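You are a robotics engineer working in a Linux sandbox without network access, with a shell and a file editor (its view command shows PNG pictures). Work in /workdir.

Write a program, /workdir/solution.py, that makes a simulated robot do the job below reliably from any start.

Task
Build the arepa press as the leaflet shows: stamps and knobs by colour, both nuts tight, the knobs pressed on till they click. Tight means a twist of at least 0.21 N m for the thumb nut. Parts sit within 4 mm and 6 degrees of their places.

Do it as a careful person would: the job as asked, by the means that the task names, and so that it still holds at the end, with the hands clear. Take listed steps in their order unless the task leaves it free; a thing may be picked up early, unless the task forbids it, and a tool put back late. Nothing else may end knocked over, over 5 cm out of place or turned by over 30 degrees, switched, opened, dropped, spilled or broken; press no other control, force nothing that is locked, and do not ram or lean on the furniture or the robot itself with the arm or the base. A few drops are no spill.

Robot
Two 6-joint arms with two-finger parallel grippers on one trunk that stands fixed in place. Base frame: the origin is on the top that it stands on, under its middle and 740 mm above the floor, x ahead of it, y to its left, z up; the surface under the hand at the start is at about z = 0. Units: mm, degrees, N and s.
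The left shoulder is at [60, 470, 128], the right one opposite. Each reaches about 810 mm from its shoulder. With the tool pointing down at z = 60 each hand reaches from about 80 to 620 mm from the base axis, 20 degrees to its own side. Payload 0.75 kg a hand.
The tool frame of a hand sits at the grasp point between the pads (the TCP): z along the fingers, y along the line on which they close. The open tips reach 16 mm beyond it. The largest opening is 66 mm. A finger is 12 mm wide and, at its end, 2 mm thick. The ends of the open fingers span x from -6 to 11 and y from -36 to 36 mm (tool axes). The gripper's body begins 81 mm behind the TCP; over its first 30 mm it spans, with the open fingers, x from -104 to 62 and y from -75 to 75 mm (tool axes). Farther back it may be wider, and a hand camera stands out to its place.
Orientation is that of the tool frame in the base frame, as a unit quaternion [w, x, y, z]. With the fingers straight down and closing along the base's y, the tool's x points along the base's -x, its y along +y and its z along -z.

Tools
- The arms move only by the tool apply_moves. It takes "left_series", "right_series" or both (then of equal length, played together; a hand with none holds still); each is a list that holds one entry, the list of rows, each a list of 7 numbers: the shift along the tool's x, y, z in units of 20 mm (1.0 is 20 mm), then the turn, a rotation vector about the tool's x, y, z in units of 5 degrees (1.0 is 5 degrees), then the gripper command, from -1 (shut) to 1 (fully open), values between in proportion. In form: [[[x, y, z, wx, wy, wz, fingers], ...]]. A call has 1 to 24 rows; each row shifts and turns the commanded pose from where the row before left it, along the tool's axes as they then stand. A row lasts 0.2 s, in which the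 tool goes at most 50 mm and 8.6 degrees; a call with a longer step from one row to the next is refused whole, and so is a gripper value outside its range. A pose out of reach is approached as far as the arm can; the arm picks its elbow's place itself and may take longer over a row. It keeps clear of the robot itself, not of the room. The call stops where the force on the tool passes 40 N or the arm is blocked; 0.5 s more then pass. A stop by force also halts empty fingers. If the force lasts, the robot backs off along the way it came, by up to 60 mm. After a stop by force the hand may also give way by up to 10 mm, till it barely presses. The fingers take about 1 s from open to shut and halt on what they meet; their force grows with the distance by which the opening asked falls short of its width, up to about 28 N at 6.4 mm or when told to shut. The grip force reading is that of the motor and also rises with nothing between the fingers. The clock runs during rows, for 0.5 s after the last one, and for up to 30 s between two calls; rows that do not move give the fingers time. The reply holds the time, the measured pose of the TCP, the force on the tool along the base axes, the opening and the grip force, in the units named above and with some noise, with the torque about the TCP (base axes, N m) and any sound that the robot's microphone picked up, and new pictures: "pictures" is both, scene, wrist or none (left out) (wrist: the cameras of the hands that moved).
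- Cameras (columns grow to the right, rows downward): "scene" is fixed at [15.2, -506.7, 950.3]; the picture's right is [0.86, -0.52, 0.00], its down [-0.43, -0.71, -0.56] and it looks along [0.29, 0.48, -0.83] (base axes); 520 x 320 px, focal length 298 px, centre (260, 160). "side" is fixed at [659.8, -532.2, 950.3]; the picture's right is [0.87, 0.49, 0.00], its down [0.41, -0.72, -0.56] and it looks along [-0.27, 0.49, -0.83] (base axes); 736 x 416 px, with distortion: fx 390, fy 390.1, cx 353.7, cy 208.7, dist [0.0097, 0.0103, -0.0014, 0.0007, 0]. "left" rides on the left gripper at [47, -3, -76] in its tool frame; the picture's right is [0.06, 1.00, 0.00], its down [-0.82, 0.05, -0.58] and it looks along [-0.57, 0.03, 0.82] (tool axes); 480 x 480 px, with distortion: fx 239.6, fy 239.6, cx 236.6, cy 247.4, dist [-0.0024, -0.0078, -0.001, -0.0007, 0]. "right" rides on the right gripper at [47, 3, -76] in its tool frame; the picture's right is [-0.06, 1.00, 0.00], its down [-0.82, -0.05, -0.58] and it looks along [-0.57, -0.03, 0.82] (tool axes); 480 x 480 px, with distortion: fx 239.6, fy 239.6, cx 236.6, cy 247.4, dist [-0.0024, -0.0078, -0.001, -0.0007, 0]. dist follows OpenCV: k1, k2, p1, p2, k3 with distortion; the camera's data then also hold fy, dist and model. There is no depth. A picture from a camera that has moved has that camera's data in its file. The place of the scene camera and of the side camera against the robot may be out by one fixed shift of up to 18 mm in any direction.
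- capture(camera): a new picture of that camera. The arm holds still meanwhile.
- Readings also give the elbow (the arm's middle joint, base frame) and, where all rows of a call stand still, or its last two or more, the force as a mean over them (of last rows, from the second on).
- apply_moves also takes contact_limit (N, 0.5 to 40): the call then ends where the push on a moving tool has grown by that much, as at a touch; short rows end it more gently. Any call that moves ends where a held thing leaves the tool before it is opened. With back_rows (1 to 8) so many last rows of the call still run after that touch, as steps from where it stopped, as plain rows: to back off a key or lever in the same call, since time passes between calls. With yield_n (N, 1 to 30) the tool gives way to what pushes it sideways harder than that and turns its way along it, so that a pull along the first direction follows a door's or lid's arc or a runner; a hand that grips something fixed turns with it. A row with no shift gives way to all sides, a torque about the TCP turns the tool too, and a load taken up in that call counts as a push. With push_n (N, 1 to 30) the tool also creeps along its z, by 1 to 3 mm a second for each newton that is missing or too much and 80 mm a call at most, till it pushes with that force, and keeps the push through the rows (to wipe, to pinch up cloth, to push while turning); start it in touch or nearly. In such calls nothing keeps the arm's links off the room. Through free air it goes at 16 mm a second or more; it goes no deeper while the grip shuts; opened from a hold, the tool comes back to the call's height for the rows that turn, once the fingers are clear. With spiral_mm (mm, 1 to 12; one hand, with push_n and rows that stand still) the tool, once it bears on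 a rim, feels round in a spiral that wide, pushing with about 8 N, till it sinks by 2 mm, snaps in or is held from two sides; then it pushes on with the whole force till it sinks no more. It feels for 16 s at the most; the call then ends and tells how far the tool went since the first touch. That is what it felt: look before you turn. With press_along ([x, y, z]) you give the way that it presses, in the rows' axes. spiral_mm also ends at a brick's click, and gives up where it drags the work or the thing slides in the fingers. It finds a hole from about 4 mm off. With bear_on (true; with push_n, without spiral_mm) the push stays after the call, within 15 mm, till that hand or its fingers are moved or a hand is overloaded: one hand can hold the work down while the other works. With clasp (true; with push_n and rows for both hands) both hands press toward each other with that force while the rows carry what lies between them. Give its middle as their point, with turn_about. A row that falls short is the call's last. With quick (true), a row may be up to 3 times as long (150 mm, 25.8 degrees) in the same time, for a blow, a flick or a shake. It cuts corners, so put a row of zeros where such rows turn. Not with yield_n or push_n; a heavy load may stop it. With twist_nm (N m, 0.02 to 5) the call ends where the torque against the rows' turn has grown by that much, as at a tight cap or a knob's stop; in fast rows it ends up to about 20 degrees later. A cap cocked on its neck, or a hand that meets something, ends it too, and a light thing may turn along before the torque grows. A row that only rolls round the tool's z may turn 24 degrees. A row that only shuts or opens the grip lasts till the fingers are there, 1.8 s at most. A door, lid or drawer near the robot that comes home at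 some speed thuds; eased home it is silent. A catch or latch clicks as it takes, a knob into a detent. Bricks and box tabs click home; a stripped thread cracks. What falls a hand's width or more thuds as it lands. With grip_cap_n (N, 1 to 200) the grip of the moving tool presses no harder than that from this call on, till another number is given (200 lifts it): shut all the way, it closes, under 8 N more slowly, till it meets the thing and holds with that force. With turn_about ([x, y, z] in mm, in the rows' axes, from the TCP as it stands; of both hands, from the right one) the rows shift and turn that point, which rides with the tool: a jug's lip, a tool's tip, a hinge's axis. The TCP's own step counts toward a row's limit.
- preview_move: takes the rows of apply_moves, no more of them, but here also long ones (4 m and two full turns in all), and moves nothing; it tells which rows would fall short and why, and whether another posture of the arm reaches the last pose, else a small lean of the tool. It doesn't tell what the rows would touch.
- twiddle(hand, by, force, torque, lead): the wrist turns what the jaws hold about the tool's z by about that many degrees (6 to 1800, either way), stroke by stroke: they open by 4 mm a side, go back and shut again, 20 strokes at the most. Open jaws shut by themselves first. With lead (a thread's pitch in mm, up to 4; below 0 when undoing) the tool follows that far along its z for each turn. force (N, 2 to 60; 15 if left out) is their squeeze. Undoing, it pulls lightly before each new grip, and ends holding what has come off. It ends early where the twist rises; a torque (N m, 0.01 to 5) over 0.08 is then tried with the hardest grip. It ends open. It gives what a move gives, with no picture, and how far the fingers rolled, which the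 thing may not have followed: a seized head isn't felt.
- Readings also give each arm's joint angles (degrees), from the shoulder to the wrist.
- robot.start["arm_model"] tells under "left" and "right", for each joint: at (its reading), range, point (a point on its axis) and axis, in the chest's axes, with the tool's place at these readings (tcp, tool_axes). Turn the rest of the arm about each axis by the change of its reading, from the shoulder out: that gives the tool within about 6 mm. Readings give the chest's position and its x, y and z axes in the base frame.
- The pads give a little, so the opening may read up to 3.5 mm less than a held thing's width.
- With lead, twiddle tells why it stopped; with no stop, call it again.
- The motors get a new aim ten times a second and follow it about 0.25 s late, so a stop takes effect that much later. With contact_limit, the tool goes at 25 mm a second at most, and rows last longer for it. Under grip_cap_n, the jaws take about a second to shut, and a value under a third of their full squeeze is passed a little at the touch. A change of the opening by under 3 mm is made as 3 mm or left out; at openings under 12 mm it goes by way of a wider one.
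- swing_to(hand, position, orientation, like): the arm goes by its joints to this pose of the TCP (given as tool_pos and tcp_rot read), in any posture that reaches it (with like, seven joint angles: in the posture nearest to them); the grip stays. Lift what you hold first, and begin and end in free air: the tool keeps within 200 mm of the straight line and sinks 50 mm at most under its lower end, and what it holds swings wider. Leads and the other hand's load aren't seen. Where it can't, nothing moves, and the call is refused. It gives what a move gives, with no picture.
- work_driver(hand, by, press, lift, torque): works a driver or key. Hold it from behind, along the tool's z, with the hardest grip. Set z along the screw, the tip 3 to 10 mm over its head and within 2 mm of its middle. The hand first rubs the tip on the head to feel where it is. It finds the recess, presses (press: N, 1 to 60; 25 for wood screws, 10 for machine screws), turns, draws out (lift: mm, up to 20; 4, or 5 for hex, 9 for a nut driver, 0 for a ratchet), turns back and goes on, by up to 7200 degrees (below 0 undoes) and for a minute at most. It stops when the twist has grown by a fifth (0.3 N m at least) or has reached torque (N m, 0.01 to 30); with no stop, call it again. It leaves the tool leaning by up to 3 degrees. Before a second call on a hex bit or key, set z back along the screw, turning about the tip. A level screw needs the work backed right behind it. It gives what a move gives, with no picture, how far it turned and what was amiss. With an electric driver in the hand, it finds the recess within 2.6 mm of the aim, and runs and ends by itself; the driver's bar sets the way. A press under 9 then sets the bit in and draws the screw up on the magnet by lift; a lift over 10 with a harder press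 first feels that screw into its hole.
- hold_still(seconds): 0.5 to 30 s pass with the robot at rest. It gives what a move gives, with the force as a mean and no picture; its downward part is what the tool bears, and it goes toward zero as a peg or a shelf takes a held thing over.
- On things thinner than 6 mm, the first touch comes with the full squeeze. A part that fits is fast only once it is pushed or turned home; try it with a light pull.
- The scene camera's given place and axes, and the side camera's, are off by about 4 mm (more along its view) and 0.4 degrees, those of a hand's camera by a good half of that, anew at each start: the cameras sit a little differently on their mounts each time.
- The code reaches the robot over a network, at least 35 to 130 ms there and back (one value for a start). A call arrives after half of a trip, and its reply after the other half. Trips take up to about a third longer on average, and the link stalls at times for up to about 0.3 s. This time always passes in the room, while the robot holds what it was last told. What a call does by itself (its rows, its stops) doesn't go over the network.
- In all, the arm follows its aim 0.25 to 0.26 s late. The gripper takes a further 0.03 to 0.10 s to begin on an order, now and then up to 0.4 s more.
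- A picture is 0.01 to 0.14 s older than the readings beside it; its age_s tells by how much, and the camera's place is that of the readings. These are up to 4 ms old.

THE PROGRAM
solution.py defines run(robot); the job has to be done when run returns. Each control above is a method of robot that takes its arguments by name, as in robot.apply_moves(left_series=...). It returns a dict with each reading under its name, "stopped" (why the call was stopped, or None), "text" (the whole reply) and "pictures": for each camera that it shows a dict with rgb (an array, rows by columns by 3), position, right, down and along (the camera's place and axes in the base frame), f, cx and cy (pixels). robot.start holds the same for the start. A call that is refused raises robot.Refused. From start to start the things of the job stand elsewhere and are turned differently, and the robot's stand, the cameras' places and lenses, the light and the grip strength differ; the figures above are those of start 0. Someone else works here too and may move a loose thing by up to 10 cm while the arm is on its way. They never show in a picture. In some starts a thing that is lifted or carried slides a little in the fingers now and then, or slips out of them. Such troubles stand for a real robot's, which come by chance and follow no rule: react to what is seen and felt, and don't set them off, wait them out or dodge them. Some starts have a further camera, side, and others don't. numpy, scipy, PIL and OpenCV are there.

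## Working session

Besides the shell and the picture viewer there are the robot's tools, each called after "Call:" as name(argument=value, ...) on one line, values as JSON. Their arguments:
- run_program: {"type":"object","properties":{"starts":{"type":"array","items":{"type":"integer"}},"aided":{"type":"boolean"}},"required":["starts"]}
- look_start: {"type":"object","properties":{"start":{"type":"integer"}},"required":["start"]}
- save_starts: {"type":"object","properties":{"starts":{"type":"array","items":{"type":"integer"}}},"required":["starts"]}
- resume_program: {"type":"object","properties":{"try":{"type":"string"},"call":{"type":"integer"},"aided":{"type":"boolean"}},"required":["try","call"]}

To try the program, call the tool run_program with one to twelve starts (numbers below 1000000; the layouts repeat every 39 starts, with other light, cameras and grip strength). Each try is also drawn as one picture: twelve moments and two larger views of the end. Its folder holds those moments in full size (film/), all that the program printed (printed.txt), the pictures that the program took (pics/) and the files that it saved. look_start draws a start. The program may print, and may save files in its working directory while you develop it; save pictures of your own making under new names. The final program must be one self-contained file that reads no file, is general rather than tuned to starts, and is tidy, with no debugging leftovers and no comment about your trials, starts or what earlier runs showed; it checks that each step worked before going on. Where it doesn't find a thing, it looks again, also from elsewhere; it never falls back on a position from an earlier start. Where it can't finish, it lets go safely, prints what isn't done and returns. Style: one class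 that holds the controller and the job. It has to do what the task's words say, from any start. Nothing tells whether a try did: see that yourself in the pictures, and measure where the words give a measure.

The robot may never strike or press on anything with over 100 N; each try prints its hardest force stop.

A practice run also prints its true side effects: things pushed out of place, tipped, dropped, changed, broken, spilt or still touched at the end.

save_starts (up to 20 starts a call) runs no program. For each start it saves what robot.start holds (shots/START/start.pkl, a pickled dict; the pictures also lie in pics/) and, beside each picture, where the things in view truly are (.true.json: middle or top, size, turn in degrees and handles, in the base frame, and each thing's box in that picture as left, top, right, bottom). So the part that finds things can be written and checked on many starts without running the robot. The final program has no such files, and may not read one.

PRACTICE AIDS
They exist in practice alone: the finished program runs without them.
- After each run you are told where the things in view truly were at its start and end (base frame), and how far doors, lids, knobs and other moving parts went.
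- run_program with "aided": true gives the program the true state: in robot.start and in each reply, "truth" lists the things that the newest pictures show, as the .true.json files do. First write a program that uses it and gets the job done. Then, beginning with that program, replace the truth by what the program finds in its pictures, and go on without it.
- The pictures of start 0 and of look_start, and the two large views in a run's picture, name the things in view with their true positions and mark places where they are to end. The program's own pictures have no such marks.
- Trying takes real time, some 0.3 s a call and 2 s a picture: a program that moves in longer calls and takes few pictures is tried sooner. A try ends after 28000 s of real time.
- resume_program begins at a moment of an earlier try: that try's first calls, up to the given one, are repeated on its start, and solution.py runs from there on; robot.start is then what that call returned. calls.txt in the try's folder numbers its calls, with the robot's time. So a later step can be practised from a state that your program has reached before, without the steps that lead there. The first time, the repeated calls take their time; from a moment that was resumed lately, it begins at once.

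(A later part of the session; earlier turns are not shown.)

```bash
cd /workdir && wc -l src/*.py && cat mk && cat src/z_dev.py
```

```text
   181 src/a_geom.py
   223 src/b_view.py
   467 src/c_shapes.py
   217 src/d_plan.py
   337 src/e_move.py
   574 src/f_job.py
    48 src/z_dev.py
  2047 total
#!/bin/bash
cd /workdir; cat src/[a-f]_*.py src/z_dev.py > solution.py; printf '%s\n' "$@" >> solution.py; python -m py_compile solution.py

import pickle, os, sys, traceback, time, copy
np.set_printoptions(suppress=True,precision=1,linewidth=250)
class Proxy:
    def __init__(s,r): s.r=r; s.start=r.start; s.Refused=r.Refused; s.log=[]; s.n=0; s.truth={}
    def __getattr__(s,k):
        def f(**a):
            o=getattr(s.r,k)(**a); s.n+=1
            s.log.append((k,a,{x:y for x,y in o.items() if x!='pictures'}))
            if o.get('truth'): s.truth=o['truth']
            extra=[l[:200] for l in o['text'].split('\n') if l and not l.startswith(('left_','right_','chest','time','left joints','right joints','picture','truth','stops so far','hardest press')) and '.png' not in l]
            if extra: print('   !!',s.n,k,*extra,file=NOTES,flush=True)
            return o
        return f
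class Dev(PressBuilder):
    def note(s,*a): print('  ',s.robot.n,*[round(float(x),2) if isinstance(x,(float,np.floating)) else x for x in a],file=NOTES,flush=True)
    def show(s,view,part,bed,slot,T=None):
        if T is None: T=view.tool@part.in_hand if part is s.held else part.pose
        B=[t for t in s.robot.truth if 'bed' in t['name']]
        if B:
            B=pose(B[0]['centre'],rot_z(radians(B[0]['yaw'])))@pose((0,2,-52)); c=carry(inv(bed)@T,(0,0,BODIES[part.kind][-1][:,2].max()/2))
            for t in s.robot.truth:
                p=carry(inv(B),t['centre'])
                if part.kind in t['name'] and norm((p-c)[:2])<30: s.note('    est',c-(slot,0,0),'true',p-(slot,0,0),'tilt',t['tilt'],round(t['yaw']-degrees(heading(B))) if part.kind=='bridge' else '')
    def see(s,hand):
        v=super().see(hand); v.n=s.robot.n
        META.append(dict(n=v.n,tag=sys._getframe(1).f_code.co_name,hand=hand,joints=v.joints,tool=v.tool,mount=v.mount,opening=v.opening,bed=s.bed,truth=s.robot.truth,step=STEP,
             parts=copy.deepcopy(s.parts),held=[i for i,p in enumerate(s.parts) if p is s.held])); return v
    def save(s,i):
        d={k:v for k,v in vars(s).items() if k not in('robot','reply')}; d['step']=i; d['n']=s.robot.n
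        pickle.dump(d,open(f'state{i:02d}.pkl','wb')); s.note('STATE',i,'t',s.reply['time_s'],'real',round(time.time()-T0))
def run(robot):
    global NOTES,META,STEP,T0; NOTES=open('notes.txt','w'); META=[]; STEP=-1; T0=time.time(); P=Proxy(robot)
    try:
        if RESUME:
            d=pickle.load(open(RESUME,'rb')); b=Dev.__new__(Dev); b.robot=P; b.reply=robot.start; first=d.pop('step'); P.n=d.pop('n'); b.snapped=False; b.failed_grips=[]; b.lost=None; b.tours={h:1 for h in HANDS}; vars(b).update(d)
            for p in b.parts: p.aim=getattr(p,'aim',None)
        else:
            b=Dev(P); b.persist(b.survey); first=0
            b.note('found',len(b.parts),b.leaflet is not None,np.abs(b.arms['left'].misses).mean())
        for STEP in range(first,LAST):
            b.save(STEP)
            if STEP not in SKIP and not b.do_step(STEP): raise RuntimeError('not fitted')
        b.save(LAST); AFTER(b); print('all steps done')
    except Exception: traceback.print_exc(file=NOTES); print('failed in step',STEP,repr(sys.exc_info()[1])); NOTES.flush()
    pickle.dump((robot.start,P.log),open('log.pkl','wb')); pickle.dump(META,open('meta.pkl','wb'))
RESUME=None; LAST=17; SKIP=()
def AFTER(b): b.park(b.busy_hand)
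```

```bash
cd /workdir && sed -n 1,420p src/f_job.py
```

```text
    # ------------------------------------------------------------ choosing grips

    def place_of(self, kind, slot):
        return self.bed @ pose((slot, 0, HANDLING[kind].seat))

    def grips(self, part, where, ways, lift=15 * UP, floor=0.0, to_come=()):
        """Of the given (hand, lean) pairs, those that can take or leave the part there, each with its (cost, yaw)."""
        room = self.room(part, floor, to_come)
        options = {(hand, lean): best_grip(self.arms[hand], room, part.kind, where, lean, lift, self.failed_grips) for hand, lean in ways}
        return {way: option for way, option in options.items() if option}

    @staticmethod
    def pair(takes, leaves, where, final=False):
        plans = [SimpleNamespace(cost=takes[way][0] + leaves[way][0], hand=way[0], lean=way[1], take_yaw=takes[way][1],
                                 leave_yaw=leaves[way][1], where=where, final=final) for way in takes if way in leaves]
        return cheapest(plans)

    def plan(self, part, slot, only_aside=False):
        """How to carry a part toward its place: straight there, or aside to a spot from which that goes better. None if there is no way."""
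        manner, place = HANDLING[part.kind], self.place_of(part.kind, slot)
        lift = self.bed[:3, :3] @ (0, manner.hover[0], manner.entry - manner.seat + manner.hover[1])
        leaves = self.grips(part, place, itertools.product(HANDS, LEANS), lift, max(manner.seat, PLATE_Z))
        if part.kind == "nut":
            slants = {hand: 180 - tilt_deg(screwing_pose(self.arms[hand], place[:3, 3], 0.0)) for hand, _ in leaves}
            leaves = {way: (cost + slants[way[0]] / 2, yaw) for way, (cost, yaw) in leaves.items()
                      if slants[way[0]] <= max(12.5, min(slants.values()))}
        if not leaves:
            raise RuntimeError(f"the place of the {part.kind} is out of reach")
        taker = min(leaves, key=leaves.get)[0]
        if has_fallen(part):
            return self.plan_turning(part, taker)
        takes = self.grips(part, part.pose, itertools.product(HANDS, LEANS + FAR_LEANS), floor=part.pose[2, 3] * (part.kind != "bridge"))
        best = None if only_aside else self.pair(takes, leaves, place, True)
        if takes and (best is None or best.cost > RELAY_COST):
            for spot in map(pose, self.relay_spots(part, min(takes, key=takes.get)[0], taker)):
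                at_spot = self.grips(part, spot, {**takes, **leaves})
                first, second = self.pair(takes, at_spot, spot), self.pair(at_spot, leaves, place)
                if first and second:
                    first.cost += second.cost + RELAY_COST
                    best = cheapest([best, first])
        return best

    def plan_turning(self, part, taker):
        """How to stand a fallen part up; or else to lay it on its side, or to move it as it lies, so that the next stage goes."""
        tilts = (0, max(90, FALLEN_TILTS[part.kind][0]), 180)
        best = None
        for stage, tilt in enumerate(tilts):
            for plan in self.turnings(part, part.pose, tilt, taker)[:5]:
                if stage:
                    then = self.turnings(part, settled(part.kind, plan.where), tilts[stage - 1], taker)
                    plan.cost = max(plan.cost, then[0].cost if then else np.inf) + stage
                best = cheapest([best, plan if plan.cost < np.inf else None])
                if best and best.cost < 22:
                    return best
        return best

    def turnings(self, part, start, tilt, taker):
        """The ways to leave a part, taken from the start pose, at this tilt on a bare spot; the cheapest first."""
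        takes, plans = self.grips(part, start, itertools.product(HANDS, TURNING_LEANS)), []
        for hand in {way[0] for way in takes}:
            for spot in self.relay_spots(part, hand, taker, tilt, 130.0, 7):
                for turn in (-110, 110) if tilt % 180 else (0,):
                    where = resting(part.kind, spot, radians(azimuth_deg(self.arms[hand], spot) + turn), tilt)
                    plans.append(self.pair(takes, self.grips(part, where, [way for way in takes if way[0] == hand]), where))
        return sorted(filter(None, plans), key=lambda plan: plan.cost)

    def relay_spots(self, part, giver, taker, tilt=0, elbow_room=60.0, count=4):
        """A few bare spots, well apart, that both hands reach easily and that have room for the part at this tilt."""
        if part.kind == "bridge":
            return []
        spots = level_grid(110, 620, -440, 450, 0.0, 14.0).reshape(-1, 3)
        radius = norm(carry(resting(part.kind, np.zeros(3), 0.0, tilt), np.vstack(BODIES[part.kind]))[:, :2], axis=1).max()
        gaps, bare = clearance(self.room(part), spots), KDTree(self.clutter[:, :2]).query(spots[:, :2])[0] + 10
        far = np.max([norm(spots[:, :2] - self.arms[hand].shoulder[:2], axis=1) for hand in (giver, taker)], axis=0)
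        costs = np.maximum(far, 470) + 1.5 * np.maximum(radius + elbow_room - gaps, 0)
        chosen = []
        for index in np.argsort(costs):
            if len(chosen) < count and min(gaps[index], bare[index]) > radius + 20:
                chosen += [spots[index]] * all(norm(spots[index] - other) > 70 for other in chosen)
        return chosen

    # ------------------------------------------------------------ measuring parts

    def local_bed(self, view):
        """The bed's pose as it lies in this view, which takes out what is left of the arm's error here; or None.

        If the bed has moved, the map is brought up to date."""
        clear = altered(view)
        for part in self.parts:
            if part is self.held or not self.on_open_bench(part.pose[:3, 3]):
                where = view.tool @ part.in_hand if part is self.held else part.pose
                for body in BODIES[part.kind]:
                    cover(clear.free, view, carry(where, body), 5)
        bed = fit_bed(clear, self.bed, spread_of(2.5, 0.4), 7, 32)
        self.note("bed", clear.bed_fit.count, clear.bed_fit.support, step_between(self.bed, clear.bed_fit.pose, view.tool[:3, 3]) * [1, 1, 1, 57, 57, 57])
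        if bed is None:
            bed = find_moved_bed(clear, self.bed)
        if bed is not None and norm((carry(bed, LABEL_ROW) - carry(self.bed, LABEL_ROW))[:, :2], axis=1).max() > 3.5:
            self.note("BED MOVED", bed[:3, 3] - self.bed[:3, 3], degrees(heading(bed) - heading(self.bed)))
            for part in self.parts:
                if part.slot is not None:
                    part.pose = levelled(bed) @ inv(self.bed) @ part.pose
            self.bed = levelled(bed)
        return bed

    def refind_bed(self, hand):
        if all(self.local_bed(view) is None for view in self.bed_views(hand, self.bed)):
            raise RuntimeError("the bed was not found")

    def measure_hold(self, part, view):
        """Measures where the held part sits in the fingers; it can slide on the pads and pivot between them."""
        bare, model = altered(view, camera=view.mount), part_model(part.kind, part.colour, "held")
        for wide in (1, 2.2):
            ways = [(0, 6 * wide, 19), (2, 8 * wide, 17), (4, 10 * wide, 21), (1, 1, 3)]
            spread = spread_of((3 * wide, 0.7, 3 * wide), (0.7, 2 * wide, 0.4))
            fit = fit_pose([bare], part.in_hand, model, spread, (2.5, 2, 1.5), PINCH, scan_pose([bare], part.in_hand, model, ways, PINCH))
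            self.note("hold", fit.count, fit.support, step_between(part.in_hand, fit.pose, PINCH) * [1, 1, 1, 57, 57, 57])
            if fit.support > 0.5:
                part.in_hand = fit.pose
                return

    def measure_fitted(self, part, views):
        """Fits a part that lies on the bed, near its pose on the map, in views that are first anchored on the bed."""
        beds = [self.local_bed(view) for view in views]
        views = [view if bed is None else altered(view, camera=self.bed @ inv(bed) @ view.camera) for view, bed in zip(views, beds)]
        model, pivot = part_model(part.kind, part.colour, "fitted"), part.pose[:3, 3]
        ways = [(0, 3, 7), (1, 3, 7), (2, 4, 7), (3, 8, 7), (4, 8, 7)] if part.kind == "ring" else [(0, 4, 9), (1, 4, 9), (2, 10, 21)]
        found = scan_pose(views, raised(part.pose, 2), model, ways, pivot)
        return fit_pose(views, part.pose, model, spread_of(4, 4 if part.kind == "ring" else 1), (2.5, 2, 1.5), pivot, found)

    def refind(self, part, view):
        """Updates a part that is to be taken from a view; False if the view doesn't show it near its last place."""
        if self.is_at_place(part):
            fit = self.measure_fitted(part, [view])
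        elif part.kind == "bridge":
            fit = fit_bridge([view], part.pose, spread_of((5, 5, 1.5), 1))
        elif tilt_deg(part.pose) > 5 or part.pose[2, 3] > 6:
            model, middle = part_model(part.kind, part.colour, "fallen"), carry(part.pose, np.vstack(BODIES[part.kind])).mean(0)
            found = scan_pose([view], part.pose, model, [(0, 7, 11), (1, 7, 11), (5, 12, 9)], middle)
            fit = fit_pose([view], part.pose, model, spread_of((6, 6, 1.2), (0.3, 0.3, 10)), (4, 3, 2), middle, found)
        else:
            fit = sight_part(view, part.kind, part.colour, part.pose[:3, 3] * (1, 1, 0), (6, 6, 1.2))
            fit.pose, fit.support = pose(fit.pose[:3, 3], part.pose[:3, :3]), fit.quality
        self.note("refind", fit.pose[:3, 3] - part.pose[:3, 3], fit.count, fit.support)
        if fit.support > 0.55:
            part.pose = fit.pose
        return fit.support > 0.55

    def is_at_place(self, part):
        return part.aim is not None and norm((part.pose - self.place_of(part.kind, part.aim))[:2, 3]) < 15

    # ------------------------------------------------------------ searching

    def nearest_hand(self, spot):
        return min(HANDS, key=lambda hand: norm(spot - self.arms[hand].shoulder))

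    def unmapped(self, view):
        """The view with the parts on the map, the bed's labels and the leaflet covered."""
        clear = altered(view)
        things = [carry(part.pose, body) for part in self.parts for body in BODIES[part.kind]]
        things += [carry(self.bed, points) for _, points, _ in BED_EDGES[:4]]
        things += [] if self.leaflet is None else [carry(self.leaflet, LEAFLET_EDGES[-1][1])]
        for points in things:
            cover(clear.free, view, points, 4)
        return clear

    def inspect(self, kind, colour, spot):
        """Looks at a spot from close by and from three sides; maps the part if it lies there, whichever way up."""
        hand, views = self.nearest_hand(spot), []
        for height, (turn, lean) in itertools.product((140.0, 200.0), ((0, 0), (50, 30), (-50, 30), (25, 25), (-25, 25))):
            view = self.look_at(hand, spot, turn_deg=turn, height=height, least_lean=lean) if len(views) < 3 else None
            views += [self.unmapped(view)] if view else []
        fit = fit_stray(views, kind, colour, spot)
        self.note("inspect", kind, colour, spot, len(views), *([fit.count, fit.support, fit.pose[:3, 3], tilt_deg(fit.pose)] if fit else []))
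        self.parts += [new_part(kind, colour, fit.pose)] if fit else []

    def search_views(self, last):
        """Yields more and more views: round the spot where a part was last seen, if any, and then of the whole bench."""
        views = []
        for shift in () if last is None else ((0, 0), (-130, 0), (130, 0), (-40, 170), (-40, -170)):
            spot = last * (1, 1, 0) + (*shift, 0)
            view = self.look_at(self.nearest_hand(spot), spot, height=260.0)
            if view:
                views.append(self.unmapped(view))
                yield views
        for hand in sorted(HANDS, key=lambda hand: hand != self.busy_hand):
            views += map(self.unmapped, self.tour(hand) + list(self.bed_views(hand, self.bed)))
            yield views

    def search(self, kind, colour, missed=None):
        """Looks for one more part of this kind, in place of the one missed on the map, if any. True if it is found."""
        self.parts = [part for part in self.parts if part is not missed]
        self.fingers.update({hand: 1.0 for hand in HANDS})
        number, tried = len(self.stock(kind, colour)) + 1, []
        for views in self.search_views(missed and missed.pose[:3, 3]):
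            if kind == "ring" or (kind == "bridge" and len(views) > 3):
                self.take_stock(views, [(kind, colour, number)])
            spots = [] if kind == "bridge" else [spot for spot in stray_spots(views, kind, colour) if in_work_area(self.bed, spot)]
            for spot in [spot for spot in spots if all(norm(spot - other) > 30 for other in tried)][:4]:
                if len(self.stock(kind, colour)) < number:
                    tried.append(spot)
                    self.inspect(kind, colour, spot)
            if len(self.stock(kind, colour)) == number:
                return True
        return False

    # ------------------------------------------------------------ taking and leaving

    def take(self, part, plan):
        """Looks at the part from above and from close by, and lifts it. False if it isn't there or isn't held."""
        hand, manner = plan.hand, HANDLING[part.kind]
        self.fingers[hand] = manner.opening / 33 - 1
        view = None if self.is_at_place(part) else self.look_at(hand, carry(part.pose, UP * 15))
        found = view is None or self.refind(part, view)
        if found:
            self.travel_near(hand, backed_off(grip_pose(part.kind, part.pose, plan.take_yaw, plan.lean)))
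            found = self.refind(part, self.see(hand))
        if not found:
            self.search(part.kind, part.colour, part)
            return False
        grip = grip_pose(part.kind, part.pose, plan.take_yaw, plan.lean)
        if self.close_in(hand, grip, manner.pinch):
            self.set_fingers(hand, 0)
        self.note("gripped", self.opening(hand), self.reply[hand + "_gripper_force"])
        if not self.holds(hand, part):
            self.failed_grips.append(grip)
            self.let_go(hand, manner.opening)
            if not self.is_at_place(part):
                self.search(part.kind, part.colour, part)
            return False
        self.held, part.in_hand = part, pinched(part.kind, inv(self.tool(hand)) @ part.pose)
        self.glide(hand, raised(self.tool(hand), 22))
        return True

    def let_go(self, hand, opening, distance=62.0):
        """Takes the pressure off, opens the fingers and draws them back."""
        self.drive(hand, [self.joints(hand)])
        self.held = None
        self.set_fingers(hand, opening)
        self.glide(hand, backed_off(self.tool(hand), distance))

    def set_down(self, part, plan):
        hand = plan.hand

        def tool_at(height):
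            return raised(plan.where, height) @ pose(R=rot_z(radians(plan.leave_yaw))) @ inv(part.in_hand)

        self.travel_near(hand, tool_at(20))
        self.measure_hold(part, self.see(hand))
        self.glide(hand, tool_at(-5), pace=6.0)
        part.pose = pose((*carry(self.tool(hand), part.in_hand[:3, 3])[:2], plan.where[2, 3]), plan.where[:3, :3])
        if has_fallen(part):
            part.pose = settled(part.kind, part.pose)
        self.let_go(hand, HANDLING[part.kind].opening)

    # ------------------------------------------------------------ fitting parts

    def push(self, hand, force, rows=2, **options):
        """Presses straight down with this force. A stop at the least further touch then takes the push off again."""
        arm, tool = self.arms[hand], self.tool(hand)
        here, below = (forward(arm, readings_for(arm, raised(tool, height))) for height in (0, -5))
        down = here[:3, :3].T @ (below[:3, 3] - here[:3, 3])
        down /= norm(down)
        self.play(hand, [np.zeros(6)] * rows, push_n=force, press_along=list(map(float, down)), **options)
        if "now the measured one" not in self.reply["text"]:
            self.play(hand, [np.r_[down, 0, 0, 0]] * 8, contact_limit=0.5)

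    def wiggle(self, hand, tool, radius):
        """Circles about a pose, so that a part that has caught on an edge slips home."""
        turns = np.linspace(0, 2 * pi, 11)
        poses = [pose((radius * cos(a), radius * sin(a), 0)) @ tool for a in turns] + [tool]
        self.drive(hand, [a for a in (readings_for(self.arms[hand], T) for T in poses) if a is not None])

    def insert(self, part, plan, slot):
        """Brings the held part over its place and into it, feeling for the way in where it meets a rim."""
        hand, manner = plan.hand, HANDLING[part.kind]

        def tool_at(bed, height, aside=0.0):
            return bed @ pose((slot, aside, height), rot_z(radians(plan.leave_yaw))) @ inv(part.in_hand)

        def foot(bed):
            return carry(inv(bed) @ self.tool(hand), part.in_hand[:3, 3]) - (slot, 0, 0)

        lowered = bed_checked = False
        for _ in range(5):
            hover = tool_at(self.bed, manner.entry + manner.hover[1], manner.hover[0])
            if lowered:
                self.glide(hand, raised(self.tool(hand), manner.entry + 15 - foot(self.bed)[2]), pace=15.0)
                self.glide(hand, hover)
            else:
                self.travel_near(hand, hover)
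            view = self.see(hand)
            bed = self.local_bed(view)
            if bed is None and not bed_checked:
                self.refind_bed(hand)
                lowered, bed_checked = False, True
                continue
            bed = self.bed if bed is None else bed
            lowered = norm(foot(bed)[:2] - (0, manner.hover[0])) < 15
            if not lowered:
                continue
            self.measure_hold(part, view)
            self.show(view, part, bed, slot)
            self.line_up(hand, tool_at(bed, manner.entry), 5.0, part.in_hand[:3, 3], 0.7)
            self.note("lined", foot(bed))
            self.sink(hand, 16)
            self.note("sunk", foot(bed), self.reply[hand + "_contact_force"])
            if foot(bed)[2] > manner.entry - 4:
                self.push(hand, 9, spiral_mm=4)
                self.note("spiral", foot(bed), self.reply[hand + "_contact_force"])
            if foot(bed)[2] > manner.entry - (5 if part.kind in ("nut", "knob") else 2) or norm(foot(bed)[:2]) > 5.5:
                continue
            if part.kind in ("nut", "knob"):
                return
            home = manner.seat + min(8.0, (manner.entry - manner.seat) / 2)
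            for _ in range(4):
                before = foot(bed)[2]
                self.glide(hand, tool_at(bed, max(manner.seat - 4, before - 45)), pace=7.0)
                self.note("down", foot(bed), self.reply[hand + "_contact_force"])
                if part.kind == "ring" or foot(bed)[2] > max(home, before - 35):
                    self.wiggle(hand, tool_at(bed, max(manner.seat - 6, foot(bed)[2] - 10)), 3.0)
                    self.note("wiggled", foot(bed), self.reply[hand + "_contact_force"])
                if foot(bed)[2] < home:
                    return
        raise RuntimeError(f"the {part.kind} would not go in")

    def measure_nut(self, nut, views):
        """Updates where a nut sits on its post; False if it isn't seen there. Its height shows only in views from two sides."""
        model, doubt = part_model("nut", None, "fitted"), 3.0 if len(views) > 1 else 0.5
        found = scan_pose(views, nut.pose, model, [(0, 6, 17), (1, 6, 17), (2, 2 * doubt, 9)], nut.pose[:3, 3])
        fit = fit_pose(views, nut.pose, model, spread_of((4, 4, doubt), 0.3), (2.5, 2, 1.5), start=found)
        self.note("nut", fit.count, fit.support, carry(inv(self.bed), fit.pose[:3, 3]))
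        if fit.count < 40 or fit.support < (0.25 if len(views) > 1 else 0.4):
            return False
        nut.pose = pose(fit.pose[:3, 3])
        return True

    def stroke(self, hand, nut, way):
        """From above, grips the nut, turns it on (way 1) or off (-1) as far as the wrist goes, and rises. True if it ends tight."""
        arm = self.arms[hand]
        end = way * (min(arm.high[5], -arm.low[5]) - radians(9))
        self.roll(hand, -end)
        if not self.measure_nut(nut, [self.see(hand)]):
            raise RuntimeError("the nut was lost from sight")
        self.come_down(hand, screwing_pose(arm, nut.pose[:3, 3], -end), ROLL_PINCH)
        starting = nut.pose[2, 3] > HANDLING["nut"].seat + THREAD_LENGTH - THREAD_PITCH
        if not starting:
            self.relax(hand)
        self.set_fingers(hand, 0)
        tight, start = False, self.joints(hand)[5]
        for goal in (0.0, end):
            if tight or not self.holds(hand, nut):
                break
            if way < 0:
                self.roll(hand, goal, 12.0, -THREAD_PITCH / 2)
            elif self.roll(hand, goal, 9.0, THREAD_PITCH * (1 if starting else 0.5), twist_nm=0.25) or self.twist(hand) > 0.15:
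                tight = self.tighten(hand, nut, end + radians(3))
        nut.pose = raised(nut.pose, (start - self.joints(hand)[5]) / (2 * pi) * THREAD_PITCH)
        self.note("stroke", degrees(self.joints(hand)[5] - start), self.opening(hand), tight, carry(self.tool(hand), FINGERTIPS)[2])
        if not self.holds(hand, nut):
            self.glide(hand, backed_off(self.tool(hand), 20))
        self.set_fingers(hand, SCREWING_OPENING)
        self.glide(hand, backed_off(self.tool(hand), 20))
        self.note("risen", carry(self.tool(hand), FINGERTIPS)[2])
        return tight

    def twist(self, hand):
        return -self.tool(hand)[:3, 2] @ self.reply[hand + "_wrist_torque"]

    def tighten(self, hand, nut, end):
        """Turns on in small steps till the twist has read tight twice running; False if the nut turns freely."""
        twists = [0.0]
        while min(twists[-2:]) < TIGHT_READING:
            if len(twists) > 14 or self.aim[hand][5] > end or not self.holds(hand, nut):
                return False
            self.roll(hand, self.aim[hand][5] + radians(3))
            twists.append(self.twist(hand))
            self.note("twist", twists[-1], degrees(self.joints(hand)[5]))
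        return True

    def hover_over_nut(self, hand, nut):
        """Brings the open fingers over a post and looks for its nut from several sides; False if it isn't seen."""
        arm, self.fingers[hand] = self.arms[hand], SCREWING_OPENING / 33 - 1
        nut.pose = raised(self.place_of("nut", nut.slot), np.clip(nut.pose[2, 3] - HANDLING["nut"].seat, 0, THREAD_LENGTH))
        for roll, height in ((self.joints(hand)[5], 18), (0.0, 40), (2.0, 40), (-2.0, 40)):
            above = backed_off(screwing_pose(arm, nut.pose[:3, 3], self.joints(hand)[5]), height)
            if norm((above - self.tool(hand))[:2, 3]) > 25:
                self.travel_near(hand, raised(above, 20))
            self.glide(hand, above)
            self.roll(hand, roll)
            if self.measure_nut(nut, [self.see(hand)]):
                return True
        return False

    def screw_on(self, hand, nut):
        """Runs a nut that has been put on its post down the thread, till it is tight on the bridge. None if it isn't seen there."""
        seat = HANDLING["nut"].seat
        if not self.hover_over_nut(hand, nut):
            return None
        for _ in range(24):
            if self.stroke(hand, nut, 1):
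                views = [self.see(hand)]
                self.roll(hand, self.aim[hand][5] - np.sign(self.aim[hand][5]) * radians(150))
                if self.measure_nut(nut, views + [self.see(hand)]) and nut.pose[2, 3] < seat + 3.5:
                    self.glide(hand, backed_off(self.tool(hand)))
                    return True
                while seat + 3.5 < nut.pose[2, 3] < seat + THREAD_LENGTH + 1:
                    self.stroke(hand, nut, -1)
                    nut.pose = raised(nut.pose, 0.1)
        raise RuntimeError("the nut would not screw on")

    def press_on(self, knob):
        """Presses a knob that sits on its stem home with the shut fingers, harder each time, till it is heard to click."""
        top = carry(knob.pose, UP * (PROFILES["knob"][-1][-1][1] + 3))
        hand = self.nearest_hand(top)
        self.fingers[hand], tool = -1.0, upright_pose(self.arms[hand], top, FINGERTIPS)
        self.travel_near(hand, backed_off(tool, 25))
        self.come_down(hand, tool, FINGERTIPS)
        for force in (20, 26, 30, 30):
            if not self.snapped:
```

```bash
cd /workdir && sed -n 420,580p src/f_job.py
```

```text
            if not self.snapped:
                self.push(hand, force, 8)
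                self.note("pressed", carry(self.tool(hand), FINGERTIPS) - top, self.reply[hand + "_contact_force"])
        self.glide(hand, backed_off(self.tool(hand), 30))
        self.set_fingers(hand, 66)
        if not self.snapped:
            raise RuntimeError("the knob would not click")

    def is_home(self, hand, part):
        """Checks by eye, in doubt from a second side too, that the part sits in its place. None if it isn't seen there at all."""
        views = [self.see(hand)]
        for second_look in (False, True):
            part.pose = self.place_of(part.kind, part.slot)
            fit = self.measure_fitted(part, views)
            off = carry(inv(part.pose), fit.pose[:3, 3])
            self.note("home", fit.count, fit.support, off, tilt_deg(fit.pose))
            self.show(views[-1], part, self.bed, part.slot, fit.pose)
            aside, above = (3.2, 0.2 + 0.6 * second_look) if part.kind == "ring" else (5.0, 3.5 + 1.5 * second_look)
            if fit.support > 0.45 and norm(off[:2]) < aside and off[2] < above:
                return True
            if not second_look:
                height = max(125.0, part.pose[2, 3] + 100)
                view = self.look_at(hand, part.pose[:3, 3], turn_deg=35.0 * SIDE[hand], height=height, least_lean=30)
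                views += [view] if view else []
        if fit.support <= 0.4:
            return None
        part.pose = fit.pose
        return False

    def loose(self, kind, colour, slot):
        """The loose parts of a kind; the one that suits this place best comes first."""
        def order(part):
            return part.aim != slot, abs(carry(inv(self.bed), part.pose[:3, 3])[0] - 4 * slot)

        return sorted([part for part in self.stock(kind, colour) if part.slot is None], key=order)

    def bring(self, kind, colour, slot):
        """Moves a part of this kind one stage on. Returns the part once it has been left in its place."""
        parts = self.loose(kind, colour, slot)
        for part in parts:
            plan = self.plan(part, slot)
            if plan:
                break
        else:
            self.search(kind, colour, parts[0] if parts else None)
            return None
        part.aim = slot
        self.note("PLAN", kind, colour, slot, part.pose[:3, 3], round(tilt_deg(part.pose)), plan.hand, plan.lean, round(plan.cost, 1), plan.final)
        if not self.take(part, plan):
            return None
        if not plan.final:
            self.set_down(part, plan)
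            return None
        self.snapped = False
        self.insert(part, plan, slot)
        part.slot, part.hand = slot, plan.hand
        part.pose = raised(self.place_of(kind, slot), THREAD_LENGTH * (kind == "nut"))
        self.let_go(plan.hand, HANDLING[kind].opening, 15.0 if kind == "nut" else 62.0)
        return part

    def finish(self, part):
        """Checks a part that has been left in its place, and makes a nut or a knob fast. One that isn't home counts as loose again."""
        check = self.screw_on if part.kind == "nut" else self.is_home
        done = check(part.hand, part)
        if done is None:
            self.refind_bed(part.hand)
            done = check(part.hand, part)
        if done is None and not self.search(part.kind, part.colour, part):
            self.parts.append(part)
        if done is False:
            part.slot = None
        if done and part.kind == "knob" and not self.snapped:
            self.press_on(part)
        return done

    # ------------------------------------------------------------ the job

    def fit_part(self, kind, colour, slot):
        """One go at a step of the leaflet; True once it is done."""
        placed = [part for part in self.stock(kind, colour) if part.slot == slot]
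        part = placed[0] if placed else self.bring(kind, colour, slot)
        return part is not None and self.finish(part)

    def bring_into_open(self, kind, colour, slot):
        """Sets aside a part for this step that the press would hem in by then; True if there is none."""
        press = [new_part(*step[:2], self.place_of(step[0], step[2])) for step in STEPS[:STEPS.index((kind, colour, slot))]]
        for part in self.loose(kind, colour, slot):
            now, then = (min(self.grips(part, part.pose, itertools.product(HANDS, LEANS + FAR_LEANS), to_come=to_come).values(),
                             default=[np.inf])[0] for to_come in ((), press))
            plan = self.plan(part, slot, only_aside=True) if then > now + HEMMED_COST else None
            if plan:
                self.note("ASIDE", kind, colour, part.pose[:3, 3], now, then, plan.hand, plan.lean, plan.where[:3, 3])
                if self.take(part, plan):
                    self.set_down(part, plan)
                return False
        return True

    def free_hand(self):
        """After a mishap: puts down what the busy hand still holds, and opens it."""
        hand, part = self.busy_hand, self.held
        if part:
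            lean = degrees(atan2(part.in_hand[2, 0], -part.in_hand[2, 2]))
            places = [part.pose] * bool(self.on_open_bench(part.pose[:3, 3])) + [pose(spot) for spot in self.relay_spots(part, hand, hand)]
            for where in places:
                for _, yaw in self.grips(part, where, [(hand, lean)]).values():
                    return self.set_down(part, SimpleNamespace(hand=hand, where=where, leave_yaw=yaw))
            raise RuntimeError(f"no place was found to put the {part.kind} down")
        if hand and self.fingers[hand] == -1:
            self.let_go(hand, self.opening(hand) + 14, 20.0)

    def persist(self, task, *step):
        """Repeats a task till it says that it is done, clearing up after each mishap; False if it never is."""
        for _ in range(ROUNDS):
            try:
                self.free_hand()
                if self.lost:
                    part, self.lost = self.lost, None
                    self.search(part.kind, part.colour, part)
                if task(*step):
                    return True
            except (RuntimeError, self.robot.Refused) as trouble:
                print("Trouble:", trouble)
                self.note("TROUBLE", trouble)
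        return False

    def withdraw(self):
        if self.busy_hand:
            self.park(self.busy_hand)
        return True

    def do_step(self, index):
        if index == len(POCKET_X):
            for step in STEPS[index + 1:]:
                self.persist(self.bring_into_open, *step)
        return self.persist(self.fit_part, *STEPS[index])

    def build(self):
        """Does the steps in their order and parks the hands; returns the steps that are not done."""
        done = 0
        if self.persist(self.survey):
            while done < len(STEPS) and self.do_step(done):
                done += 1
        self.persist(self.withdraw)
        return STEPS[done:]


ROUNDS = 10  # stages of carrying and fresh tries that one part may take
HEMMED_COST = 5.0
SCREWING_OPENING = 44.0
RELAY_COST = 4.0
THREAD_PITCH, THREAD_LENGTH = 1.25, 7.5
TIGHT_READING = 0.38  # N m: the 0.21 asked for, the wrist's own friction, and a margin
STEPS = ([("ring", None, x) for x in POCKET_X] + [("stamp", colour, x) for colour, x in zip(COLOURS, POCKET_X)]
         + [("sleeve", None, x) for x in POST_X] + [("bridge", None, 0.0)] + [("nut", None, x) for x in POST_X]
         + [("knob", colour, x) for colour, x in zip(COLOURS, POCKET_X)])
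```

```bash
cd /workdir && cat src/e_move.py
```

```text
# ---------------------------------------------------------------- the controller and the job

HANDS = ("right", "left")
SIDE = {"left": 1, "right": -1}
FRICTION_LAG = np.radians([0.08, 0.70, 0.33, 0.28, 0.27, 0.15])  # how far each joint stops short of its aim
SHOULDER = np.eye(6)[1]

# Poses of the left tool as (x, y, z, yaw, lean); the right hand mirrors them.
PARKED, WELL_CLEAR = (290, 470, 270, -10, 0), (330, 230, 270, -40, 0)
TOUR = [(300, 500, 270, 0, 0), (440, 510, 250, 0, 10), (540, 400, 235, 0, 25), (460, 300, 250, 0, 10), (330, 280, 280, 0, 0),
        (170, 320, 290, 0, -5), (70, 215, 280, -70, -5), (160, 100, 260, -30, 0), (290, 70, 240, 10, 15)]
TOUR_SHIFTS = [(0, 0, 0), (20, 45, 25), (-25, -30, -25)]  # x, y and yaw
BED_AHEAD = pose((400, 0, 0), rot_z(-pi / 2))  # where to look for the bed if the tour has not shown it
# Views for the left hand as (x and y on the bed, turn, height, least lean).
BED_VIEWS = [(-20, -15, 50, 215, 10), (-20, -15, -35, 235, 0), (-60, -15, 10, 200, 25), (-100, 130, 30, 215, 10), (30, 150, 30, 230, 20)]


class PressBuilder:
    """Moves the two arms, keeps a map of the bench, and builds the press."""

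    def __init__(self, robot):
        self.robot, self.reply = robot, robot.start
        chest = np.round(robot.start["chest position"])
        self.arms = {hand: make_arm(robot.start["arm_model"][hand], chest) for hand in HANDS}
        self.aim = {hand: self.joints(hand) for hand in HANDS}
        self.aim_doubt = {hand: 2.0 for hand in HANDS}
        self.lag = {hand: np.zeros(6) for hand in HANDS}
        self.fingers = {hand: 1.0 for hand in HANDS}
        self.camera_shift = {hand: np.eye(4) for hand in HANDS}
        self.bed = self.leaflet = self.clutter = self.busy_hand = self.held = self.lost = None
        self.parts, self.failed_grips, self.snapped, self.tours = [], [], False, {hand: 0 for hand in HANDS}

    # ------------------------------------------------------------ moving

    def joints(self, hand):
        return read_joints(self.arms[hand], self.reply, hand)

    def tool(self, hand):
        return true_pose(self.arms[hand], self.joints(hand))

    def opening(self, hand):
        return self.reply[hand + "_opening"]

    def play(self, hand, steps, **options):
        """Sends steps of the commanded pose (tool axes); returns why the robot stopped early, or None."""
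        rows = [[*map(float, np.r_[step[:3] / 20, np.degrees(step[3:]) / 5]), self.fingers[hand]] for step in steps]
        for first in range(0, len(rows), 24):
            self.reply = self.robot.apply_moves(**{hand + "_series": [rows[first:first + 24]]}, **{"pictures": "none", **options})
            self.snapped |= any(sound in str(self.reply.get("heard")) for sound in ("snap", "click"))
            stopped = self.reply["stopped"] or ("out of reach" if "out of reach" in self.reply["text"] else None)
            if stopped or "push_n" in options:
                self.aim[hand], self.lag[hand] = self.joints(hand), np.zeros(6)
                self.aim_doubt[hand] = 0.1 if "now the measured one" in self.reply["text"] else 2.0
            if self.held and ("left the tool" in self.reply["text"] or self.opening(hand) < 4):
                self.held.pose = self.tool(hand) @ self.held.in_hand
                self.lost, self.held = self.held, None
                raise RuntimeError(f"the {self.lost.kind} slipped out of the fingers")
            if stopped:
                return stopped
        return None

    def holds(self, hand, part):
        return abs(self.opening(hand) - HANDLING[part.kind].width + 1) < 4

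    def drive(self, hand, path, pace=36.0, **options):
        """Takes the joints through these readings, aiming past each by what friction holds back."""
        at, steps = self.aim[hand] - self.lag[hand], []
        for goal in path:
            self.lag[hand] = np.where(abs(goal - at) > radians(0.04), np.sign(goal - at) * FRICTION_LAG, self.lag[hand])
            steps += self.steps_between(self.arms[hand], self.aim[hand], goal + self.lag[hand], pace)
            at, self.aim[hand] = goal, goal + self.lag[hand]
        return self.play(hand, steps + [np.zeros(6)], **options)

    def relax(self, hand):
        """Brings the commanded pose to where the arm is, so that it neither presses nor creeps."""
        steps = self.steps_between(self.arms[hand], self.aim[hand], self.joints(hand), 10.0)
        self.aim[hand], self.lag[hand] = self.joints(hand), np.zeros(6)
        self.play(hand, steps)

    def correct_aim(self, hand):
        """After a move through free air: the readings tell a little about where the commanded pose is."""
        gain = self.aim_doubt[hand] / (self.aim_doubt[hand] + 1)
        self.aim[hand] = self.aim[hand] + gain * (self.joints(hand) + self.lag[hand] - self.aim[hand])
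        self.aim_doubt[hand] = gain + 0.04

    @staticmethod
    def steps_between(arm, start, end, pace):
        """Steps of at most pace mm from one posture to another. A stretched elbow moves slowly, or its friction reads as a force."""
        for count in itertools.count(1 + int(abs(end[2] - start[2]) / (0.07 * (end[2] + start[2])))):
            poses = [forward(arm, start + (end - start) * i / count) for i in range(count + 1)]
            steps = [step_between(np.eye(4), inv(A) @ B, np.zeros(3)) for A, B in zip(poses, poses[1:])]
            if all(norm(step[:3]) <= pace and norm(step[3:]) <= radians(7.5) for step in steps):
                return steps

    def glide(self, hand, tool, spacing=20.0, **options):
        """Moves the tool straight to a pose."""
        return self.drive(hand, straight(self.arms[hand], self.tool(hand), tool, spacing), **options)

    def room(self, without=None, floor=0.0, to_come=()):
        others = [part for part in (*self.parts, *to_come) if part is not without and part is not self.held]
        return make_room(self.bed, self.leaflet, others, floor)

    def travel(self, hand, goal):
        """Goes up, across and down to a posture. The other hand is parked first."""
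        if goal is None:
            raise RuntimeError(f"a place is beyond the reach of the {hand} hand")
        if self.busy_hand not in (None, hand):
            self.park(self.busy_hand)
        self.busy_hand = hand
        arm, room, points = self.arms[hand], self.room(), hand_points(self.opening(hand))
        if self.held:
            points = np.vstack([points, carry(self.held.in_hand, part_points(self.held.kind))])
        up, down = climb(arm, self.joints(hand), points), climb(arm, goal, points)[::-1]

        def cross(start, end):
            count = len(self.steps_between(arm, start, end, 32.0))
            return [climb(arm, start + (end - start) * i / count, points, room)[-1] for i in range(count + 1)]

        def gap(a):
            return clearance(room, carry(true_pose(arm, a), points)).min()

        across = cross(up[-1], down[0])
        if min(map(gap, across)) < min(15, gap(up[-1]) - 2, gap(down[0]) - 2):
            self.note("detour")
            detour = self.posture(hand, *WELL_CLEAR)
            across = cross(up[-1], detour) + cross(detour, down[0])
        stopped = self.drive(hand, up[2::2] + up[-1:] + across + down[:1] + down[2:-1:2] + [goal])
        if stopped:
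            raise RuntimeError(f"the {hand} hand was stopped on its way: {stopped}")
        self.correct_aim(hand)

    def travel_near(self, hand, tool):
        """Travels to a pose over the work, leant a little if it is just out of reach."""
        self.travel(hand, readings_for(self.arms[hand], within_reach(self.arms[hand], tool, PINCH)))

    def posture(self, hand, x, y, z, yaw, lean):
        return readings_for(self.arms[hand], pose((x, y * SIDE[hand], z), pointing_down(yaw * SIDE[hand], lean)))

    def park(self, hand):
        self.busy_hand = hand
        self.travel(hand, self.posture(hand, *PARKED))
        self.busy_hand = None

    def roll(self, hand, goal, pace_deg=23.0, advance=0.0, **options):
        """Turns the last joint alone to this angle, while the tool advances along its axis."""
        arm, turn = self.arms[hand], goal - self.aim[hand][5]
        count = int(abs(turn) / radians(pace_deg)) + 1
        self.aim[hand] = np.r_[inverse(arm, forward(arm, self.aim[hand]) @ pose(UP * advance))[:5], goal]
        return self.play(hand, [np.array([0, 0, advance, 0, 0, turn]) / count] * count + [np.zeros(6)], **options)

    def set_fingers(self, hand, opening):
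        self.fingers[hand] = float(np.clip(opening / 33 - 1, -1, 1))
        self.play(hand, [np.zeros(6)] * 2)

    def line_up(self, hand, tool, gap, point, tolerance):
        """Comes to rest about gap mm above a pose, such that the shoulder alone takes a point of the tool there.

        Friction forbids small moves, so each try backs all joints off and brings them in again the same way."""
        arm = self.arms[hand]
        there, below = readings_for(arm, tool), readings_for(arm, raised(tool, -5))
        if there is None or below is None:
            raise RuntimeError("the place is out of reach")
        goal = there - SHOULDER * gap / norm(tool[:2, 3] - arm.shoulder[:2])
        back = np.where(below + SHOULDER < there, 1.0, -1.0) * np.radians([0.7, 1.5, 0.9, 1.0, 1.2, 1.0])
        trim = -SHOULDER * radians(0.4)
        for attempt in range(8):
            path = [goal + trim + back * share for share in (1, 1, 0.7, 0.45, 0.25, 0.1, 0)]
            if self.drive(hand, path) and self.drive(hand, path, 6.0):
                raise RuntimeError(f"the {hand} hand met something while it was lined up")
            miss = carry(self.lowered(hand, point, carry(tool, point)[2])[1], point) - carry(tool, point)
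            error = self.joints(hand) - goal
            self.note("line_up", miss, np.degrees(error))
            if norm(miss) < tolerance * (1 + 0.12 * attempt) and abs(error[1:]).max() < radians(0.6 + 0.1 * attempt):
                break
            trim = trim - error * (0.9 if attempt == 0 else 0.5)

    def close_in(self, hand, tool, point):
        """Brings the open fingers along their axis to a pose; False if they meet something on the way.

        Where a point of the tool ends off its mark, they draw back and come again, aiming past the miss."""
        aim = tool
        for distance, tolerance in ((22.0, 3.5), (0.0, 2.8)):
            for attempt in range(2):
                if attempt:
                    self.glide(hand, backed_off(aim, distance + 20))
                stopped = self.glide(hand, backed_off(aim, distance), 7.0)
                miss = carry(self.tool(hand), point) - carry(backed_off(tool, distance), point)
                self.note("close_in", distance, attempt, miss @ tool[:3, :3])
                if stopped or (distance == 0 and norm(miss) > 8):
                    return False
                if norm(miss) < tolerance:
                    break
                aim = pose(-0.6 * miss) @ aim
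        return True

    def sink(self, hand, depth, **options):
        """Lowers the tool by the shoulder alone, while friction holds the other joints."""
        lever = norm(self.tool(hand)[:2, 3] - self.arms[hand].shoulder[:2])
        start = self.aim[hand] - self.lag[hand]
        self.lag[hand] = self.lag[hand] * (0.3 + 0.7 * SHOULDER)
        steps = self.steps_between(self.arms[hand], self.aim[hand], start + self.lag[hand], 10.0)
        self.aim[hand] = start + self.lag[hand] + SHOULDER * depth / lever
        steps += self.steps_between(self.arms[hand], start + self.lag[hand], self.aim[hand], 3.0)
        return self.play(hand, steps + [np.zeros(6)], **options)

    def come_down(self, hand, tool, point):
        """Lines up over a pose and sinks onto it, so that this point of the tool comes as near to its mark as it can."""
        self.line_up(hand, tool, 17.0, point, 0.9)
        for _ in range(3):
            gap = carry(self.tool(hand), point)[2] - carry(tool, point)[2]
            if gap > 3:
                self.sink(hand, gap - 0.5)
        self.note("came down", carry(self.tool(hand), point) - carry(tool, point))

    def lowered(self, hand, point, height):
        """The posture and tool pose at which the shoulder alone has brought a point of the tool to this height."""
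        arm, a = self.arms[hand], self.joints(hand)
        for _ in range(3):
            at = carry(true_pose(arm, a), point)
            a = a + SHOULDER * (at[2] - height) / norm(at[:2] - arm.shoulder[:2])
        return a, true_pose(arm, a)

    # ------------------------------------------------------------ seeing

    def see(self, hand):
        self.play(hand, [np.zeros(6)], pictures="wrist")
        view = make_view(self.reply["pictures"][hand], read_pose(self.reply, hand))
        view.hand, view.joints, view.opening, view.fix = hand, self.joints(hand), self.opening(hand), None
        view.given_mount = view.mount
        self.situate(view)
        hide_fingers(view, view.tool, view.opening)
        return view

    def situate(self, view):
        view.mount = self.camera_shift[view.hand] @ view.given_mount
        view.tool = true_pose(self.arms[view.hand], view.joints)
        view.camera = view.tool @ view.mount

    def look_at(self, hand, target, **manner):
        """A view of a point from above, or None if this hand can't get one."""
        a = viewpoint(self.arms[hand], np.asarray(target, float), **manner)
        if a is None or clearance(self.room(), carry(true_pose(self.arms[hand], a), hand_points(66.0))).min() < 15:
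            return None
        self.travel(hand, a)
        return self.see(hand)

    def find_camera(self, hand, views):
        """Learns from the outline of the open fingers where the camera truly sits on the hand."""
        fits = []
        for view in views:
            bare = SimpleNamespace(**{**vars(view), "camera": view.given_mount, "free": np.ones_like(view.free)})
            fits.append(fit_pose([bare], np.eye(4), lambda *_: finger_edges(view.opening), spread_of(2.5, 0.01), (14, 9, 6, 4, 2)))
        best = sorted(fits, key=lambda fit: -fit.support)[:5]
        self.camera_shift[hand] = pose(-np.median([fit.pose[:3, 3] for fit in best], axis=0))
        for view in views:
            self.situate(view)

    def learn_from(self, views):
        """Calibrates the arms with the sights of the bed in these views, and with those that show once that is done."""
        for second_pass in (False, True):
            self.bed = calibrate(self.arms, [view.fix for view in views if view.fix])
            for view in views:
                self.situate(view)
                if not second_pass and not view.fix:
                    fit_bed(view, self.bed, spread_of(4, 1), 8)

    def tour(self, hand):
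        """Views of this hand's half of the bench; each tour takes them from somewhat different places."""
        views, self.fingers[hand] = [], 1.0
        dx, dy, turn = TOUR_SHIFTS[self.tours[hand] % len(TOUR_SHIFTS)]
        self.tours[hand] += 1
        for x, y, z, yaw, lean in TOUR:
            a = self.posture(hand, x + dx, y + dy, z, yaw + turn, lean)
            if a is not None:
                self.travel(hand, a)
                views.append(self.see(hand))
        return views

    def bed_views(self, hand, bed):
        """Yields views of the bed, and of what lies behind it, from several sides."""
        for x, y, turn, height, lean in BED_VIEWS:
            target = carry(bed, (x * SIDE[hand], y, 0)) * (1, 1, 0)
            view = self.look_at(hand, target, turn_deg=turn * SIDE[hand], height=height, least_lean=lean)
            if view:
                yield view

    def survey(self):
        """Looks over the whole bench with both hands, calibrates them on the bed, and maps what stands there."""
        all_views = []
        self.park("left")
        for hand in HANDS:
            for _ in TOUR_SHIFTS:
                views = self.tour(hand)
                self.find_camera(hand, views)
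                beds = [BED_AHEAD if self.bed is None else self.bed] + [bed for bed in map(find_bed, views) if bed is not None]
                for view in self.bed_views(hand, beds[-1]):
                    find_bed(view)
                    views.append(view)
                if sum(view.fix is not None for view in views) >= 2:
                    break
            else:
                raise RuntimeError("the bed was not found")
            all_views += views
            self.learn_from(all_views)
        self.leaflet, clutter = find_leaflet(all_views, self.bed), find_clutter(all_views)
        self.take_stock(all_views, KIT)
        self.clutter = clutter[clearance(make_room(None, None, [part for part in self.parts if part.kind != "bridge"]), clutter) > 30]
        return True

    def on_open_bench(self, points):
        """Which of these points lie clear of the bed, the leaflet and the robot."""
        on_bed = carry(inv(self.bed), points)
        free = in_work_area(self.bed, points) & ((abs(on_bed[..., 0]) > 188) | (abs(on_bed[..., 1] + 2) > 60))
        if self.leaflet is not None:
            on_leaflet = carry(inv(self.leaflet), points)
            free &= (abs(on_leaflet[..., 0]) > LEAFLET_HALF_WIDTH) | (on_leaflet[..., 1] < -5)
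        return free

    def take_stock(self, views, wanted):
        """Maps the upright parts that these views show, as far as those wanted (kind, colour, number) are still missing."""
        for kind, colour, number in wanted:
            if kind == "bridge":
                fit = find_bridge(views, self.on_open_bench)
                self.parts += [new_part(kind, colour, fit.pose)] if fit else []
                continue
            for score, spot in find_round_parts(views, kind, colour, self.is_vacant):
                if score > LEAST_SCORE[kind] and len(self.stock(kind, colour)) < number and self.is_vacant(spot):
                    self.parts.append(new_part(kind, colour, pose(spot)))

    def stock(self, kind, colour=None):
        return [part for part in self.parts if (part.kind, part.colour) == (kind, colour)]

    def is_vacant(self, spot):
        """Whether a part not yet on the map could stand at this spot."""
        return bool(self.on_open_bench(spot)) and clearance(self.room(), spot[None])[0] > 6
```

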